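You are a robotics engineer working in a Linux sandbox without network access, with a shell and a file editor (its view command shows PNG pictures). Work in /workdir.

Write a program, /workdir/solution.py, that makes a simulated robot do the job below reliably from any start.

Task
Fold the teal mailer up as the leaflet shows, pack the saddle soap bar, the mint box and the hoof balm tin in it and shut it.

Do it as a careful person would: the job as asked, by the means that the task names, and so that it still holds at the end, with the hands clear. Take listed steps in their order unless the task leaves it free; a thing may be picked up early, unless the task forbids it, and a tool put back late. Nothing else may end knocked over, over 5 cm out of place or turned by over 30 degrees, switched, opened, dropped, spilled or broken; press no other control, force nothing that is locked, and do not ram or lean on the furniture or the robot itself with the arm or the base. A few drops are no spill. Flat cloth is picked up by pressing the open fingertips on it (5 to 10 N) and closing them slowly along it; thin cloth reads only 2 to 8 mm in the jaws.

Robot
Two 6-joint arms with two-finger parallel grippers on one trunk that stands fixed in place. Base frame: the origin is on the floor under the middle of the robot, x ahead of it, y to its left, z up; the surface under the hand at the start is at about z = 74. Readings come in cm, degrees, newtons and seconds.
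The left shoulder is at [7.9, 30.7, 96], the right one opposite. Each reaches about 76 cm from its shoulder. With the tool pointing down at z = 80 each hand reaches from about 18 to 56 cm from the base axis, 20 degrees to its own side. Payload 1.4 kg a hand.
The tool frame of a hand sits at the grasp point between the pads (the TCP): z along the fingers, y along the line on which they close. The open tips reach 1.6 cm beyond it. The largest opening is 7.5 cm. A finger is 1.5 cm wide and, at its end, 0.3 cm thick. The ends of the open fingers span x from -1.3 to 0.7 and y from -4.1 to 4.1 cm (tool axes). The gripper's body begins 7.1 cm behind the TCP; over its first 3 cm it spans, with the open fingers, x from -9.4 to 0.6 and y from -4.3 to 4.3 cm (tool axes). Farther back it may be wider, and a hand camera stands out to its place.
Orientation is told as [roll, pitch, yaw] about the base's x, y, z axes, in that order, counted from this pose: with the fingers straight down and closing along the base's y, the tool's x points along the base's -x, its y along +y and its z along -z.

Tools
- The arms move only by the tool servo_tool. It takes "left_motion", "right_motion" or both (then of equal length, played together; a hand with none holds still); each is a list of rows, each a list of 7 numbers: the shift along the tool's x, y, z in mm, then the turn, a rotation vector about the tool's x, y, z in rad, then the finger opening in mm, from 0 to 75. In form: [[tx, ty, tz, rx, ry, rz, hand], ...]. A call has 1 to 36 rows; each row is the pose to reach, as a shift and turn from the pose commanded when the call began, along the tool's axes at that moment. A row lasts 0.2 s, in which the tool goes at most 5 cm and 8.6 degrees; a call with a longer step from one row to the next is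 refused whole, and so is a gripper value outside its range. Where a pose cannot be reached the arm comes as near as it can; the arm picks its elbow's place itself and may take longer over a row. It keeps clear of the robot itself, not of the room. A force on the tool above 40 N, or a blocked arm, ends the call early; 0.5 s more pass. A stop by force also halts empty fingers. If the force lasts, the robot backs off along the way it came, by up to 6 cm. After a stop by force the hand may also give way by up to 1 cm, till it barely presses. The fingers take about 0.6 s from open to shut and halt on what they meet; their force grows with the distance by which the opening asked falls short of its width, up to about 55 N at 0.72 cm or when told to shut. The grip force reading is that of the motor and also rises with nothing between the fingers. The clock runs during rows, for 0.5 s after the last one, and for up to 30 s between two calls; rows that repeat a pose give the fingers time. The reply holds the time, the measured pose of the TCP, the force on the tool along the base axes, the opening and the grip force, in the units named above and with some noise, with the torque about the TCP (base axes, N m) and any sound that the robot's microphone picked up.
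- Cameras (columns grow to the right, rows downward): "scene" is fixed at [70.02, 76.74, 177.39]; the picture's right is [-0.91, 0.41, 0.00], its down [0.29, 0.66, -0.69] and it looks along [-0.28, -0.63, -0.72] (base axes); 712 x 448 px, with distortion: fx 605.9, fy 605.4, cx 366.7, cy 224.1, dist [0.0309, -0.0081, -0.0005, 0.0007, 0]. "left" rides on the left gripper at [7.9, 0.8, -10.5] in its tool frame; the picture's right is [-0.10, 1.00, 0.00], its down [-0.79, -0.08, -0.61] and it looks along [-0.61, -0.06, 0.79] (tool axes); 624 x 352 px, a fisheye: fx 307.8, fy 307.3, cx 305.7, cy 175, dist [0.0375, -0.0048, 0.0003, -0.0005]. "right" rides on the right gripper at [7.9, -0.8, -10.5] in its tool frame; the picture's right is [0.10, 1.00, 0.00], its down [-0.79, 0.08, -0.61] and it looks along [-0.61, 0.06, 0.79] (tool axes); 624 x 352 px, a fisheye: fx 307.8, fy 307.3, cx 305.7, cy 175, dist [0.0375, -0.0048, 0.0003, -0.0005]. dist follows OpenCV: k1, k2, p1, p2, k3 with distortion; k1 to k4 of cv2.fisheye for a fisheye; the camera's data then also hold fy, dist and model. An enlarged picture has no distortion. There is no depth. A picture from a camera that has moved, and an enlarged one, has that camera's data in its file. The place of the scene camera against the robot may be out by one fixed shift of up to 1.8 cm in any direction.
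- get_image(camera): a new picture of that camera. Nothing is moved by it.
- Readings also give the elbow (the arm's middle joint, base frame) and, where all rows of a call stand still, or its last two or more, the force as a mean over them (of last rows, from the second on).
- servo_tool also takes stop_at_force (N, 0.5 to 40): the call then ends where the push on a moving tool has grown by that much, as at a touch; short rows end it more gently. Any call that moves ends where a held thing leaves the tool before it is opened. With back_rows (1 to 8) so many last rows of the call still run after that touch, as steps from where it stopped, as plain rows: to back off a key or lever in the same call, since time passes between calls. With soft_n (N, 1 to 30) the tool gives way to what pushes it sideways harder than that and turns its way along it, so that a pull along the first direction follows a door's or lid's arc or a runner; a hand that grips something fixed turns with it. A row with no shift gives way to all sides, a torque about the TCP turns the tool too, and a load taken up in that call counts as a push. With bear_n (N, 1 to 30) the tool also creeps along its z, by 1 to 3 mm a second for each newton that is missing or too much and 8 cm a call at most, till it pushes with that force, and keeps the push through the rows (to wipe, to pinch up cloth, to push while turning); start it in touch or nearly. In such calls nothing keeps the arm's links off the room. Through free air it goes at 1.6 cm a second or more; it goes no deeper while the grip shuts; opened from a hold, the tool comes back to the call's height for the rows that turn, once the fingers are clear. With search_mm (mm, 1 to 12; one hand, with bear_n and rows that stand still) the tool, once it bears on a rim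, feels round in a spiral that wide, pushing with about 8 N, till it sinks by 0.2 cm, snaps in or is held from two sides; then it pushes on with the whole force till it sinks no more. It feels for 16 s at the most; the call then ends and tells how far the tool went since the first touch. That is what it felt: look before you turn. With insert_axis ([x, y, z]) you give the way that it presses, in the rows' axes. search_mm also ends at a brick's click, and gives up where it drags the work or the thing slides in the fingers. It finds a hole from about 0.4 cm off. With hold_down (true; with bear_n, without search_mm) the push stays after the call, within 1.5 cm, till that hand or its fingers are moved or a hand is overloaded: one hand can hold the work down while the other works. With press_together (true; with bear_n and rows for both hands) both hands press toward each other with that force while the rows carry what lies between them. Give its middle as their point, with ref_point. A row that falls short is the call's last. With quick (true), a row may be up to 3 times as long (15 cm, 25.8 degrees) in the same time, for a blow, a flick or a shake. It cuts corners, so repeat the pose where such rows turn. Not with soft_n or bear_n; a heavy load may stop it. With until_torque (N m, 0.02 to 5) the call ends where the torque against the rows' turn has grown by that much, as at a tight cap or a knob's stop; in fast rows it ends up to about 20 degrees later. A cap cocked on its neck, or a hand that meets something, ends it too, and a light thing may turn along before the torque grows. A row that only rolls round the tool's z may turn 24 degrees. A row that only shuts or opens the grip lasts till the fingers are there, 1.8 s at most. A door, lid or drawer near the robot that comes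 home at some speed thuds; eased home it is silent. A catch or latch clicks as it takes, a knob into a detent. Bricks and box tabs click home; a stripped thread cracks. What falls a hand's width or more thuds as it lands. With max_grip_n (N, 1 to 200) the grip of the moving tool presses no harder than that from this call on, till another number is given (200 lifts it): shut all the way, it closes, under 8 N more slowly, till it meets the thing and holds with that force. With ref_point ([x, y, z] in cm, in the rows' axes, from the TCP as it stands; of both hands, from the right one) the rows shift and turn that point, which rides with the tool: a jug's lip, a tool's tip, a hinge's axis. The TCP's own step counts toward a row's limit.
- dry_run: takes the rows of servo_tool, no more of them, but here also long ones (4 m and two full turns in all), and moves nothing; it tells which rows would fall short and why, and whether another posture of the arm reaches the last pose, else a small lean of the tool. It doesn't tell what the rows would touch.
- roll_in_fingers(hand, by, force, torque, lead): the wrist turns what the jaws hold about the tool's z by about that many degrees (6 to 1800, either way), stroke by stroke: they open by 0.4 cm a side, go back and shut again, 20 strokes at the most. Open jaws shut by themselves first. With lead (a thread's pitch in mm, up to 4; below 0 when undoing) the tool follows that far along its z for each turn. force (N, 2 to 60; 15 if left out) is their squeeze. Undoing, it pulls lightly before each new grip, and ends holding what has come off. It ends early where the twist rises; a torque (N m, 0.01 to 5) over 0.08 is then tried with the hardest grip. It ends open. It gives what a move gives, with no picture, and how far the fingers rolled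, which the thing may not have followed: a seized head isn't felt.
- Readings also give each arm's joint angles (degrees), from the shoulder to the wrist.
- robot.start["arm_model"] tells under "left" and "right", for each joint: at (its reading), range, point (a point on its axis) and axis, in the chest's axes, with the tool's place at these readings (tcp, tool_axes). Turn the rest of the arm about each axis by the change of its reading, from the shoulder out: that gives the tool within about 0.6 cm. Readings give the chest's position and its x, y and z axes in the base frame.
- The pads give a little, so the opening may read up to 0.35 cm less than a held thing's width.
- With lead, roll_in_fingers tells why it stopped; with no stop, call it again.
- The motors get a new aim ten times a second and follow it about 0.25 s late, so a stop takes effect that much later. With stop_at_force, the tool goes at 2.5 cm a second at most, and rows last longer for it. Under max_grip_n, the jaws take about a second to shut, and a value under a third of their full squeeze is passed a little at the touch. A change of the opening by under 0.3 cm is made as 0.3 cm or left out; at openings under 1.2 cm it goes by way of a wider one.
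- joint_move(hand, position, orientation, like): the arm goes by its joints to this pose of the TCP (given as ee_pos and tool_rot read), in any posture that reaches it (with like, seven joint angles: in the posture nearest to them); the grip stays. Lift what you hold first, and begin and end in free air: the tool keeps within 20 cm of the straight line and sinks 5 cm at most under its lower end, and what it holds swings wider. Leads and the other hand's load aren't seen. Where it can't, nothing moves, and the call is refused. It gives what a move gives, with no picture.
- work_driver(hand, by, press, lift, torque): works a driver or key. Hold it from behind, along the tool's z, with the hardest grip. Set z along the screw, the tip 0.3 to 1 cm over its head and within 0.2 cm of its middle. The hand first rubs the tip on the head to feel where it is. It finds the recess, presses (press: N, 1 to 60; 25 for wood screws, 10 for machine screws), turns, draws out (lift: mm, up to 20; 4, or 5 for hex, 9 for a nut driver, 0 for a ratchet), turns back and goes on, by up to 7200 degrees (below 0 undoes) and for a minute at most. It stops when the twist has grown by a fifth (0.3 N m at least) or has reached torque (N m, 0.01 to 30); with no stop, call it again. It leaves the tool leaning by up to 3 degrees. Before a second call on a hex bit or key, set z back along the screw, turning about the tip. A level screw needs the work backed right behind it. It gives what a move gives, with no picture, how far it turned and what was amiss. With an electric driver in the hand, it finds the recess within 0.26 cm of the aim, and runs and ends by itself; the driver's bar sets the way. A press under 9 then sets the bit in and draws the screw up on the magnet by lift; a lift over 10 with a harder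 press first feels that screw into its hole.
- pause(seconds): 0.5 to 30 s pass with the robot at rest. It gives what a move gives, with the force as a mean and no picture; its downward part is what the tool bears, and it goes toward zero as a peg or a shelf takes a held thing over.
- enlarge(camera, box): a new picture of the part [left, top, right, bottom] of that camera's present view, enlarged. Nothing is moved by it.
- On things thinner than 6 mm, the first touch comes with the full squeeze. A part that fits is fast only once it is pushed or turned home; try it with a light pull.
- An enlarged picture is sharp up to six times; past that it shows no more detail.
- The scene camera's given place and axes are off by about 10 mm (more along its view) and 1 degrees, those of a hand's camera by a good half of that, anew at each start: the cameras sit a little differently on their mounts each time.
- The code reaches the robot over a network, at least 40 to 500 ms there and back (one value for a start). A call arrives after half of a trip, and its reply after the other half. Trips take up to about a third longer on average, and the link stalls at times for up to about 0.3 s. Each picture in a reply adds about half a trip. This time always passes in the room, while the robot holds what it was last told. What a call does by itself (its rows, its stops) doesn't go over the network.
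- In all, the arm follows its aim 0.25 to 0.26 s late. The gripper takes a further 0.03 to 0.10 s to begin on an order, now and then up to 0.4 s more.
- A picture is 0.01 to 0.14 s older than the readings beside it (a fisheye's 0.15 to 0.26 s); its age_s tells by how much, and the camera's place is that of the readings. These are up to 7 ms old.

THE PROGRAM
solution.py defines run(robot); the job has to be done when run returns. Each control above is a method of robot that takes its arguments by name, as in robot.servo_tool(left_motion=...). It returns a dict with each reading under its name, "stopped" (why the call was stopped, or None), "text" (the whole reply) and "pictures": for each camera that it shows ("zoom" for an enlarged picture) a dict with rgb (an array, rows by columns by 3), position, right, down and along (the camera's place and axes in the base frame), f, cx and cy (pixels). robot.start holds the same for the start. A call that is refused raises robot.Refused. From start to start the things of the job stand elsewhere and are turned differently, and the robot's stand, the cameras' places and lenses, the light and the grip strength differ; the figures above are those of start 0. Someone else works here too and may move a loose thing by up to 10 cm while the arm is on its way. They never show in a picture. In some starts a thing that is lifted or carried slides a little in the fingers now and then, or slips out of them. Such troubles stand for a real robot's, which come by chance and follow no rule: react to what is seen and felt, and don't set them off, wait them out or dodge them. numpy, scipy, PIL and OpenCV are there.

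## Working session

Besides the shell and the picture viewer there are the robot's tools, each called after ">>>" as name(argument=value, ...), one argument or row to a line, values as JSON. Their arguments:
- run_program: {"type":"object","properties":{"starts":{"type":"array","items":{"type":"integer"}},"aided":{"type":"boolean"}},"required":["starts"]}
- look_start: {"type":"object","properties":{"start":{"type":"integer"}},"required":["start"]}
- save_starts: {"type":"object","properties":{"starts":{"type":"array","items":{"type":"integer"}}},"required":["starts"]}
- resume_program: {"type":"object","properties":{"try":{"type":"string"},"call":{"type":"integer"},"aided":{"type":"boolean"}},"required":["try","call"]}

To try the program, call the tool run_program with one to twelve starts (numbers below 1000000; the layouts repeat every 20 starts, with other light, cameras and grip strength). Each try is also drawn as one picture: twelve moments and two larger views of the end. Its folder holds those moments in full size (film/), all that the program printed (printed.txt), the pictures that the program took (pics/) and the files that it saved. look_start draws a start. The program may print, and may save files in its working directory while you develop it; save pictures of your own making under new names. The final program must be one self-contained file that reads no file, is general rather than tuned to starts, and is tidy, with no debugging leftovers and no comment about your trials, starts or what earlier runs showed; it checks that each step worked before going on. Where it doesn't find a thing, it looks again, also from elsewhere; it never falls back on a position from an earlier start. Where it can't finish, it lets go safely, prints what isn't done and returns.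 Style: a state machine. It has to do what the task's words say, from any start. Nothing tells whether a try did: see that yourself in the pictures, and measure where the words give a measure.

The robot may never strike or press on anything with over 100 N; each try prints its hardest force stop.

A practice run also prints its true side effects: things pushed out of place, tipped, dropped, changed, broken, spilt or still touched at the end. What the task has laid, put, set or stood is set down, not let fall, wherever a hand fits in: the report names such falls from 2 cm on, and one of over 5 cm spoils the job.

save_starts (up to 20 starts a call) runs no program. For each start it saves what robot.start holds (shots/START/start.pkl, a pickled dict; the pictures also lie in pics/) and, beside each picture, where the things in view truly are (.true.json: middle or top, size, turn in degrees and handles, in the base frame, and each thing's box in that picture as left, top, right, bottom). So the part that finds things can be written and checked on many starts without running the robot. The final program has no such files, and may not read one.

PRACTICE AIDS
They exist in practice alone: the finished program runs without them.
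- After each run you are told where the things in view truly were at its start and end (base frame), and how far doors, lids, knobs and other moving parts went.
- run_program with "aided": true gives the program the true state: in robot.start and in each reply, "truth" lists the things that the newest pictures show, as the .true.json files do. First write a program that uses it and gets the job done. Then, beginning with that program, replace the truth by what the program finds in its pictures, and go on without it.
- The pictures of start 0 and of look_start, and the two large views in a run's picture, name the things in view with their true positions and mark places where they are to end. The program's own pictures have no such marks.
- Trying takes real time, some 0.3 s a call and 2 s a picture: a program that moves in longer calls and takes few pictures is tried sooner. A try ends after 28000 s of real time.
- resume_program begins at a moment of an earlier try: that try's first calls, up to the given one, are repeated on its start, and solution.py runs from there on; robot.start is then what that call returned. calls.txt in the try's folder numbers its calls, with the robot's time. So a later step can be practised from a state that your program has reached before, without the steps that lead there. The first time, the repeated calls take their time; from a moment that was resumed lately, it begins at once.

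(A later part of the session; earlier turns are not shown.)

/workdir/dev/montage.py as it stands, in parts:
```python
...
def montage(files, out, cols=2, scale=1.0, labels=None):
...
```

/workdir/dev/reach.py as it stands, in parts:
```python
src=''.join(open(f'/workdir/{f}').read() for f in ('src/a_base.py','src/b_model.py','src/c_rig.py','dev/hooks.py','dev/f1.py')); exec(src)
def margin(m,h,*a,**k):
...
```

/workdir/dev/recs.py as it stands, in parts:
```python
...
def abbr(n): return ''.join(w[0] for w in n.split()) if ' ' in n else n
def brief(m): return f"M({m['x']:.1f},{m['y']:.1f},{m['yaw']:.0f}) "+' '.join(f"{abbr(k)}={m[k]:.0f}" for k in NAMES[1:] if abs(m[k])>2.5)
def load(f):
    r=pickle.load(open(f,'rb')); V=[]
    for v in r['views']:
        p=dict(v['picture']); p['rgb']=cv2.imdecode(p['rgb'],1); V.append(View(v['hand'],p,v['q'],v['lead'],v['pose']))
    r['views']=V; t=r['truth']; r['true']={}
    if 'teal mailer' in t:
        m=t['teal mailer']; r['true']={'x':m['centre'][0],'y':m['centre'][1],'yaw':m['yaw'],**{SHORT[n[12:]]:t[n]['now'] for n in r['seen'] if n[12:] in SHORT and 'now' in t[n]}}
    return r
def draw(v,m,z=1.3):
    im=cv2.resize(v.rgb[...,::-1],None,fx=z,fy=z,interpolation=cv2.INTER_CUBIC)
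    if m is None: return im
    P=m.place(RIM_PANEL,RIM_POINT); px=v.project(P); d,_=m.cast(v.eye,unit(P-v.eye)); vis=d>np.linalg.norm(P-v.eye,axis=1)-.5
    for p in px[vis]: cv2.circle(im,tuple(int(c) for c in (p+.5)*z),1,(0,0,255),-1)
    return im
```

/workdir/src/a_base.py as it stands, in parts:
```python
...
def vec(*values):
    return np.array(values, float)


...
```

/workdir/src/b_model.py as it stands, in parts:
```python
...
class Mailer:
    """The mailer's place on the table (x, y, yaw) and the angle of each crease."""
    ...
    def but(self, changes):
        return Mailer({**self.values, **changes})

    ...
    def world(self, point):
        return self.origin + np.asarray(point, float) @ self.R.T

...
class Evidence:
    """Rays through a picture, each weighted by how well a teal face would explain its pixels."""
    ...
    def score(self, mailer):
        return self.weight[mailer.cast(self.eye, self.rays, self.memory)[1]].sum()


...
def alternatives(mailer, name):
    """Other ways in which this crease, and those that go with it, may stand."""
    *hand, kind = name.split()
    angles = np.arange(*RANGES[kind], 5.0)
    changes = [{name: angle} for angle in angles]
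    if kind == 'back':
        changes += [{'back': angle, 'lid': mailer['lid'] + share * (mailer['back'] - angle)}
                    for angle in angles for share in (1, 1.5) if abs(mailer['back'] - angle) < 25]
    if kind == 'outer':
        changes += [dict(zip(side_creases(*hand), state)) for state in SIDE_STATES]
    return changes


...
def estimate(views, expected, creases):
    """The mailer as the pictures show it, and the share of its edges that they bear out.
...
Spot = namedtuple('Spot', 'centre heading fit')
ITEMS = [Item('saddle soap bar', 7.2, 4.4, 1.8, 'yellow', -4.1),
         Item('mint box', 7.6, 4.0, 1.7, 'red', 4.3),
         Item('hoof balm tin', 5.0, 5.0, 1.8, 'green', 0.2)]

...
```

>>> resume_program(
  try="079_start7",
  call=291,
  aided=true,
)

```text
start 7: the program ran to its end; ended at 942 s after 86 calls; force stops 0; side effects: none; picture: runs/082_start7/film.png
truly, at the start (base frame, cm): teal mailer middle [38.3, -1.0, 74.1], turned -90.0 degrees; saddle soap bar middle [64.7, 21.2, 74.9], turned -48.0 degrees; teal mailer inside top [38.7, -1.0, 74.3], turned -90.0 degrees; mint box middle [52.5, 30.1, 74.8], turned 78.0 degrees; hoof balm tin middle [36.5, -51.7, 74.9], turned 162.0 degrees; teal mailer right front ear middle [30.0, -12.2, 74.1], turned to -0.0 degrees (shut 90.0, open 0.0); teal mailer right outer wall middle [38.2, -13.5, 74.1], turned to -0.0 degrees (shut 90.0, open 0.0); teal mailer right wall top middle [38.2, -17.0, 74.1], turned to -0.0 degrees (shut 90.0, open 0.0); teal mailer left front ear middle [30.2, 10.3, 74.1], turned to -0.0 degrees (shut 90.0, open 0.0); teal mailer front wall middle [30.0, -1.0, 74.1], turned to 0.0 degrees (shut 90.0, open 0.0); teal mailer right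 inner wall middle [38.2, -20.4, 74.1], turned to -0.0 degrees (shut 90.0, open 0.0); teal mailer left outer wall middle [38.3, 11.5, 74.1], turned to -0.0 degrees (shut 90.0, open 0.0); teal mailer left wall top middle [38.3, 15.0, 74.1], turned to -0.0 degrees (shut 90.0, open 0.0); teal mailer left inner wall middle [38.4, 18.4, 74.1], turned to -0.0 degrees (shut 90.0, open 0.0); teal mailer right back ear middle [46.4, -12.3, 74.1], turned to 0.0 degrees (shut 90.0, open 0.0); teal mailer left back ear middle [46.5, 10.2, 74.1], turned to 0.0 degrees (shut 90.0, open 0.0)
truly, at the end (base frame, cm): teal mailer middle [44.5, 7.1, 74.1], turned -82.0 degrees; saddle soap bar middle [43.2, 12.0, 75.2], turned 9.0 degrees; teal mailer inside top [44.9, 7.2, 74.3], turned -82.0 degrees; mint box middle [45.0, 1.9, 75.1], turned 8.0 degrees; hoof balm tin middle [43.9, 6.4, 75.2], turned -65.0 degrees; teal mailer tuck flap middle [40.1, 6.5, 85.4], turned to 82.6 degrees (shut 90.0, open 0.0); teal mailer left lid wing middle [43.3, 14.8, 82.2], turned to 100.1 degrees (shut 90.0, open 0.0); teal mailer left wall top middle [43.2, 16.1, 80.5], turned to 81.1 degrees (shut 90.0, open 0.0); teal mailer lid middle [45.9, 7.3, 83.9], turned to 46.4 degrees (shut 90.0, open 0.0); teal mailer left inner wall middle [43.3, 15.7, 77.5], turned to 98.1 degrees (shut 90.0, open 0.0); teal mailer left outer wall middle [43.2, 16.4, 77.3], turned to 89.6 degrees (shut 90.0, open 0.0); teal mailer front wall middle [39.4, 6.4, 77.3], turned to 90.0 degrees (shut 90.0, open 0.0); teal mailer right lid wing middle [45.5, -1.1, 82.2], turned to 88.1 degrees (shut 90.0, open 0.0); teal mailer right wall top middle [45.7, -1.8, 80.5], turned to 80.6 degrees (shut 90.0, open 0.0);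 teal mailer back wall middle [49.5, 7.8, 77.3], turned to 90.7 degrees (shut 90.0, open 0.0); teal mailer right outer wall middle [45.8, -2.1, 77.3], turned to 89.6 degrees (shut 90.0, open 0.0)
truly, parts that move: teal mailer right front ear turns from 90 (shut) to 0 (open) degrees: -0 at the start, -36.1 to 169.6 on the way, 89.5 at the end; teal mailer right outer wall turns from 90 (shut) to 0 (open) degrees: -0 at the start, -0 to 90.6 on the way, 89.6 at the end; teal mailer right wall top turns from 90 (shut) to 0 (open) degrees: -0 at the start, -0 to 99.2 on the way, 80.6 at the end; teal mailer left front ear turns from 90 (shut) to 0 (open) degrees: -0 at the start, -36.1 to 165.6 on the way, 89.5 at the end; teal mailer front wall turns from 90 (shut) to 0 (open) degrees: 0 at the start, 0 to 149 on the way, 90 at the end; teal mailer right inner wall turns from 90 (shut) to 0 (open) degrees: -0 at the start, -0 to 107.4 on the way, 98.7 at the end; teal mailer left outer wall turns from 90 (shut) to 0 (open) degrees: -0 at the start, -0 to 90.6 on the way, 89.6 at the end; teal mailer left wall top turns from 90 (shut) to 0 (open) degrees: -0 at the start, -0 to 99.4 on the way, 81.1 at the end
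```

```bash
cd /workdir; cat runs/082_start7/log.txt | cut -c1-200
```

```text
  saw a0.75 M(39.6,-0.4,-94) front=89 back=90 lid=-45 lfe=90 lbe=90 lw=-3 lo=90 lt=81 li=98 rfe=90 rbe=90 rw=12 ro=90 rt=80 ri=99 | [ 0.16 -0.12 -0.05] 
294 t717 tuck
    300 clasp_lid r tip=[16.   9.5 13.9] e=[ 0.3 -0.1 -0.1] dR=[-1. -1. -1.] g=7.47
    301 clasp_lid r tip=[ 6.6  8.4 10. ] e=[-0.  -0.5 -0.1] dR=[-0. -0.  0.] g=7.47
    302 clasp_lid r tip=[ 6.8  6.4 11.7] e=[0.2 0.3 0.1] dR=[ 1. -0. -0.] g=2.46
    303 shut r tip=[ 6.8  6.1 11.7] e=[0.2 0.1 0.2] dR=[-0.  0. -0.] g=0.24
    304 clasp_lid r tip=[ 6.8  3.3 11.5] e=[ 0.2 -0.3  0.1] dR=[-2.  1. -1.] g=0.24
    305 clasp_lid r tip=[ 6.8  6.1 11.7] e=[0.2 0.  0.2] dR=[ 0.  0. -1.] g=0.24
    315 fold_wing l tip=[18.4  8.2 13.5] e=[0.3 0.1 0. ] dR=[ 1.  1. -0.] g=0.00
    316 fold_wing l tip=[11.6  9.  10.8] e=[-0.  -0.1 -0.3] dR=[-1. -0. -0.] g=0.00
    317 circle l tip=[11.9  5.1 11.2] e=[-0.1 -0.3 -0.6] dR=[-1.  0. -0.] g=0.00
    318 circle l tip=[11.   3.4 11.8] e=[ 0.2 -0.2 -0.3] dR=[-1. -0. -0.] g=0.00
    319 circle l tip=[ 9.1  2.7 12.1] e=[ 0.1 -0.1 -0.2] dR=[-1. -0. -0.] g=0.00
    320 circle l tip=[ 7.1  2.8 12.2] e=[-0.  -0.2 -0.1] dR=[-1. -0. -1.] g=0.00
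    321 circle l tip=[ 5.9  4.6 11.9] e=[ 0.3  0.  -0.1] dR=[-0.  0.  1.] g=0.00
    322 circle l tip=[ 4.9  6.2 11.5] e=[ 0.1 -0.  -0.1] dR=[-0.  0.  0.] g=0.00
    324 fold_wing l tip=[17.4  1.4 14.9] e=[ 0.1  0.4 -0.2] dR=[0. 1. 0.] g=0.00
  saw a0.74 M(40.7,-0.8,-95) front=89 back=89 lid=-8 tuck=83 lfe=90 lbe=90 lw=101 lo=90 lt=81 li=98 rfe=90 rbe=90 rw=10 ro=90 rt=80 ri=99 | [ 0.19 -0.18  0.45] 
328 t815 shift
  saw a0.76 M(39.3,-0.1,-90) front=89 back=90 lid=-8 tuck=83 lfe=90 lbe=90 lw=101 lo=90 lt=81 li=98 rfe=90 rbe=90 rw=8 ro=90 rt=80 ri=99 | [ 0.2  -0.05  0.69] 
338 t838 wing right
    344 fold_wing r tip=[18.7  7.2 13.5] e=[ 0.2 -0.1 -0.2] dR=[ 1. -1.  1.] g=0.00
    345 fold_wing r tip=[11.9  8.1 11.4] e=[-0.  -0.1  0. ] dR=[-0.  0. -0.] g=0.00
    346 circle r tip=[11.6  4.2 11.7] e=[-0.1 -0.3 -0.2] dR=[-1.  0.  0.] g=0.00
    347 circle r tip=[10.2  2.8 11.9] e=[ 0.1 -0.1 -0.2] dR=[-1.  0.  0.] g=0.00
    348 circle r tip=[ 8.1  2.2 12. ] e=[-0.1 -0.3 -0.1] dR=[-1.  0.  1.] g=0.00
    349 circle r tip=[ 6.4  3.8 12. ] e=[0.1 0.  0. ] dR=[-0.  0. -0.] g=0.00
    350 circle r tip=[ 5.4  6.7 12.1] e=[0.3 0.5 0.4] dR=[ 1.  0. -1.] g=0.00
    352 fold_wing r tip=[17.5  1.2 14.8] e=[ 0.1  0.4 -0.1] dR=[ 0. -0. -0.] g=0.00
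  saw a0.72 M(39.8,-0.2,-90) front=90 back=91 lid=-13 tuck=84 lfe=90 lbe=90 lw=101 lo=90 lt=81 li=98 rfe=90 rbe=90 rw=87 ro=90 rt=80 ri=99 | [ 0.18 -0.02  0.63] 
356 t885 close
    359 take_lid r tip=[-0.3  6.9 21.3] e=[-0.2  0.   0.1] dR=[0. 1. 0.] g=6.00
    360 take_lid r tip=[ 0.1  6.8 18. ] e=[ 0.2 -0.1 -0.2] dR=[-0. -1.  0.] g=6.00
    361 take_lid r tip=[ 0.2  0.7 12.9] e=[ 0.3 -0.1 -0.1] dR=[-1. -0. -0.] g=3.72
   ! 362 stopped in row 3 (right hand): the held thing left the tool; the commanded pose is now the measured one ['stopped in row 3 (right hand): the held thing left the tool; the commanded pose is no
    363 take_lid r tip=[ 0.2 -0.1 12.4] e=[ 0.2 -0.8 -0.2] dR=[-2. -0. -0.] g=2.64
    364 lower_lid r tip=[ 0.4 -3.1  7.4] e=[ 0.5 -1.  -1.1] dR=[-2. -2.  0.] g=2.76
    365 lower_lid r tip=[ 0.4 -3.6  8.7] e=[ 0.5  0.1 -0.6] dR=[ 0. -2. -0.] g=5.10
    366 lower_lid r tip=[ 0.5 -3.6  8.3] e=[0.5 0.4 1. ] dR=[ 1. -1. -1.] g=5.04
  saw a0.77 M(40.9,-0.1,-89) front=90 back=93 lid=84 tuck=102 lfe=90 lbe=90 lw=90 lo=90 lt=81 li=98 rfe=90 rbe=90 rw=9 ro=90 rt=80 ri=99 | [ 0.12 -0.05 -0.01] lw-10 rw-79
370 t924 shift
shift - the front wall is not in the fingers
  saw a0.72 M(44.4,7.7,-82) front=88 back=93 lid=43 tuck=85 lfe=90 lbe=90 lw=107 lo=90 lt=81 li=98 rfe=90 rbe=90 rw=84 ro=90 rt=80 ri=99 | [ 0.08  0.45 -0.46] lw+7
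```

```bash
cd /workdir; export OMP_NUM_THREADS=1; ls runs/082_start7/*.pkl runs/082_start7/film | tr '\n' ' '; python3 - <<'E'
exec(open('/workdir/dev/recs.py').read())
I=[]
for n in (355,369):
    r=load(f'/workdir/runs/082_start7/rec_{n}_look.pkl'); print(r['true']); I+=[draw(v,None,1.5) for v in r['views']]
montage(I,'/workdir/view/a.png',2)
E
```

```text
runs/082_start7/ck_328.pkl runs/082_start7/ck_338.pkl runs/082_start7/ck_356.pkl runs/082_start7/ck_370.pkl runs/082_start7/ck_377.pkl runs/082_start7/rec_294_look.pkl runs/082_start7/rec_328_look.pkl runs/082_start7/rec_338_look.pkl runs/082_start7/rec_356_look.pkl runs/082_start7/rec_370_look.pkl runs/082_start7/rec_377_look.pkl  runs/082_start7/film: 00_0s.png 01_38s.png 02_67s.png 03_109s.png 04_157s.png 05_226s.png 06_284s.png 07_401s.png 08_561s.png 09_733s.png 10_822s.png 11_942s.png Traceback (most recent call last):
  File "<stdin>", line 4, in <module>
  File "<string>", line 9, in load
FileNotFoundError: [Errno 2] No such file or directory: '/workdir/runs/082_start7/rec_355_look.pkl'
```

View /workdir/view/a.png

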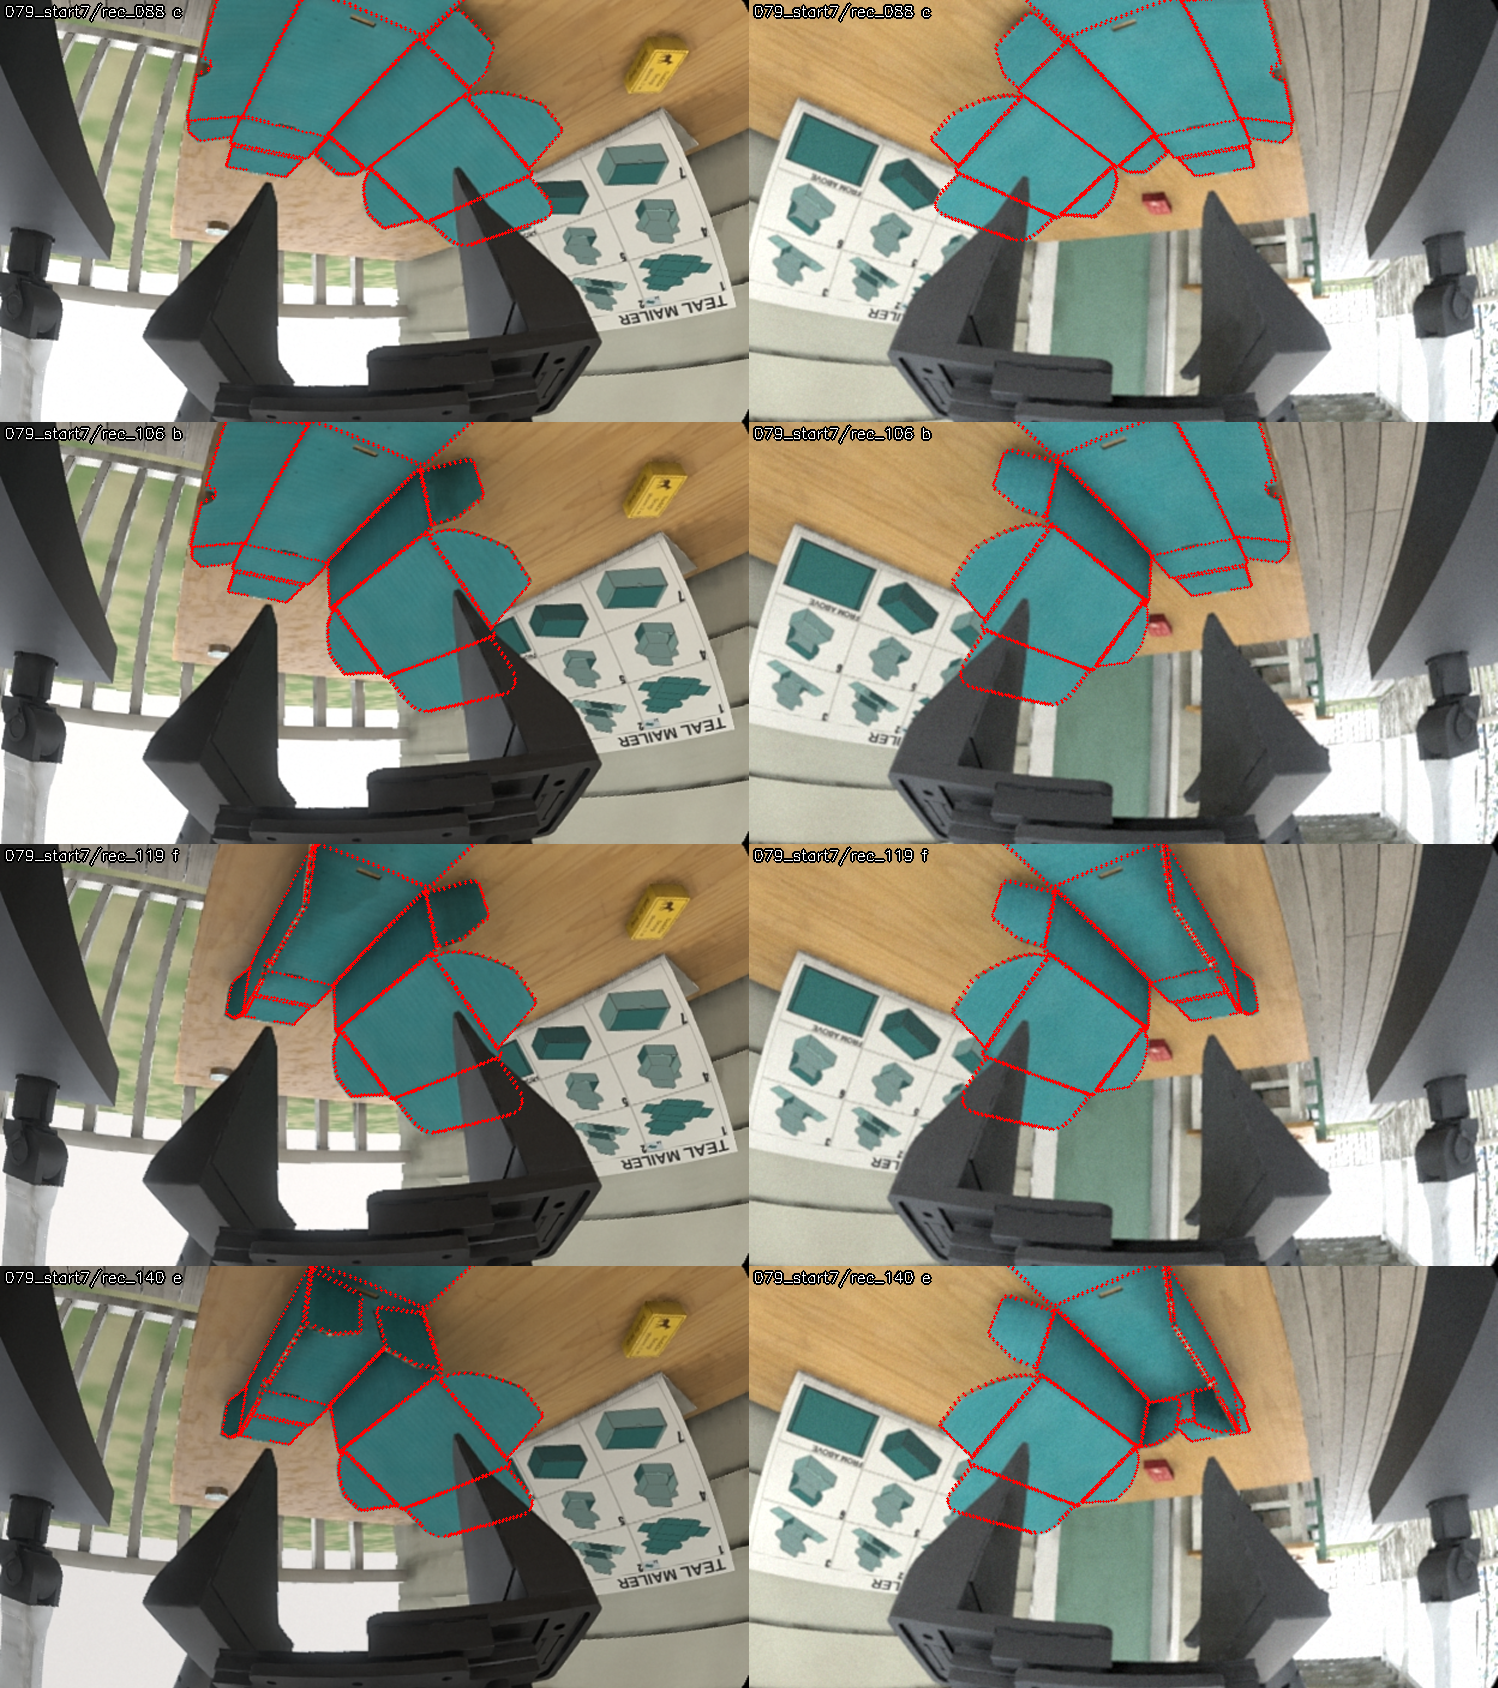

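```bash
cd /workdir; export OMP_NUM_THREADS=1; cat > dev/lk.py <<'E'
exec(open('/workdir/dev/recs.py').read())
I=[];L=[]
for a in sys.argv[1:]:
    for f in sorted(glob.glob(f'/workdir/runs/{a}*.pkl')):
        r=load(f); print(f[-30:],{abbr(k):v for k,v in r['true'].items()}); I+=[draw(v,None,1.25) for v in r['views']]; L+=[f[-22:-4]]*len(r['views'])
montage(I,'/workdir/view/a.png',2,1,L)
E
python3 dev/lk.py 082_start7/rec_356 082_start7/rec_370
```

```text
ns/082_start7/rec_356_look.pkl {'x': 39.8, 'y': -0.3, 'yaw': -91.0, 'lw': 100.1, 'ro': 89.6, 'tuck': 82.5, 'ri': 98.8, 'lo': 89.6, 'rt': 80.5, 'li': 98.2, 'lfe': 89.5, 'rfe': 89.5, 'lt': 81.1, 'rw': 85.9}
ns/082_start7/rec_370_look.pkl {'x': 41.0, 'y': -0.2, 'yaw': -89.0, 'lw': 100.1, 'ro': 89.6, 'lbe': 89.5, 'tuck': 106.4, 'ri': 98.7, 'lo': 89.6, 'li': 98.1, 'rt': 80.5, 'lfe': 89.5, 'rfe': 89.5, 'lt': 81.1, 'rw': 88.5}
```

View /workdir/view/a.png

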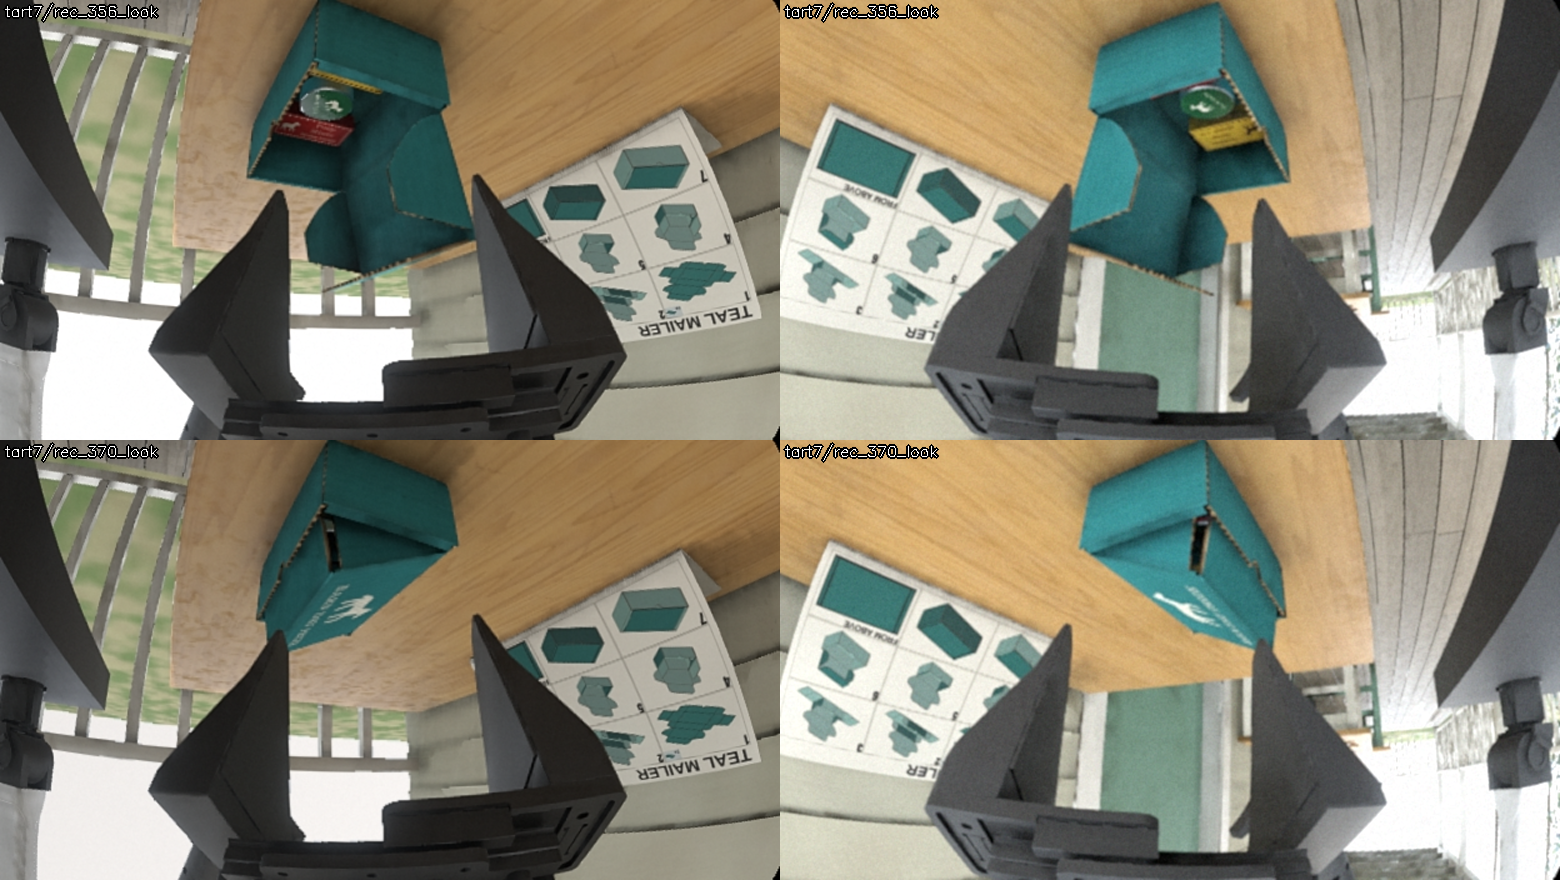

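```bash
cd /workdir; export OMP_NUM_THREADS=1
python3 - <<'E'
def rep(a,b):
    global s
    assert s.count(a)==1,(s.count(a),a); s=s.replace(a,b)
p='src/b_model.py'; s=open(p).read()
rep('''    if kind == 'outer':
''','''    if kind == 'lid':
        changes += [{'lid': angle, 'tuck': 180 - angle} for angle in np.arange(60, 92, 2.5)]
    if kind == 'outer':
''')
rep("'yellow', -4.1)","'yellow', -4.0)"); rep("'red', 4.3)","'red', 1.4)"); rep("'green', 0.2)","'green', 5.0)")
open(p,'w').write(s)
E
cat > dev/t1.py <<'E'
exec(open('/workdir/dev/recs.py').read())
r=load('/workdir/runs/082_start7/rec_370_look.pkl'); e=Mailer(r['mailer']); print(brief(e)); V=r['views']
for cr in (['lid','tuck','left wing','right wing'],['front','back','lid','tuck','left wing','right wing']):
    m,a=estimate(V,e,cr); print(brief(m),a)
ev=[Evidence(v,e.world(vec(0,4,4))) for v in V]
for l in range(66,92,3): print(l,[round(sum(p.score(m.but({'lid':l,'tuck':180-l,'back':90,'left wing':95,'right wing':w})) for p in ev)) for w in (90,50,10)])
montage([draw(v,m,1.3) for v in V],'/workdir/view/a.png',2)
E
python3 dev/t1.py
```

```text
M(39.8,-0.2,-90) front=90 back=91 lid=90 tuck=90 lfe=90 lbe=90 lw=90 lo=90 lt=81 li=98 rfe=90 rbe=90 rw=90 ro=90 rt=80 ri=99
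M(41.0,-0.1,-89) front=90 back=91 lid=65 tuck=109 lfe=90 lbe=90 lw=104 lo=90 lt=81 li=98 rfe=90 rbe=90 rw=99 ro=90 rt=80 ri=99 0.8258164852255054
M(40.9,-0.1,-89) front=89 back=93 lid=63 tuck=113 lfe=90 lbe=90 lw=91 lo=90 lt=81 li=98 rfe=90 rbe=90 rw=86 ro=90 rt=80 ri=99 0.8227060653188181
66 [18275, 18239, 17915]
69 [18136, 18082, 18056]
72 [18090, 17957, 17953]
75 [17957, 17849, 17919]
78 [17867, 17781, 17830]
81 [17701, 17617, 17682]
84 [17624, 17577, 17563]
87 [17564, 17432, 17720]
90 [17539, 17371, 17630]
```

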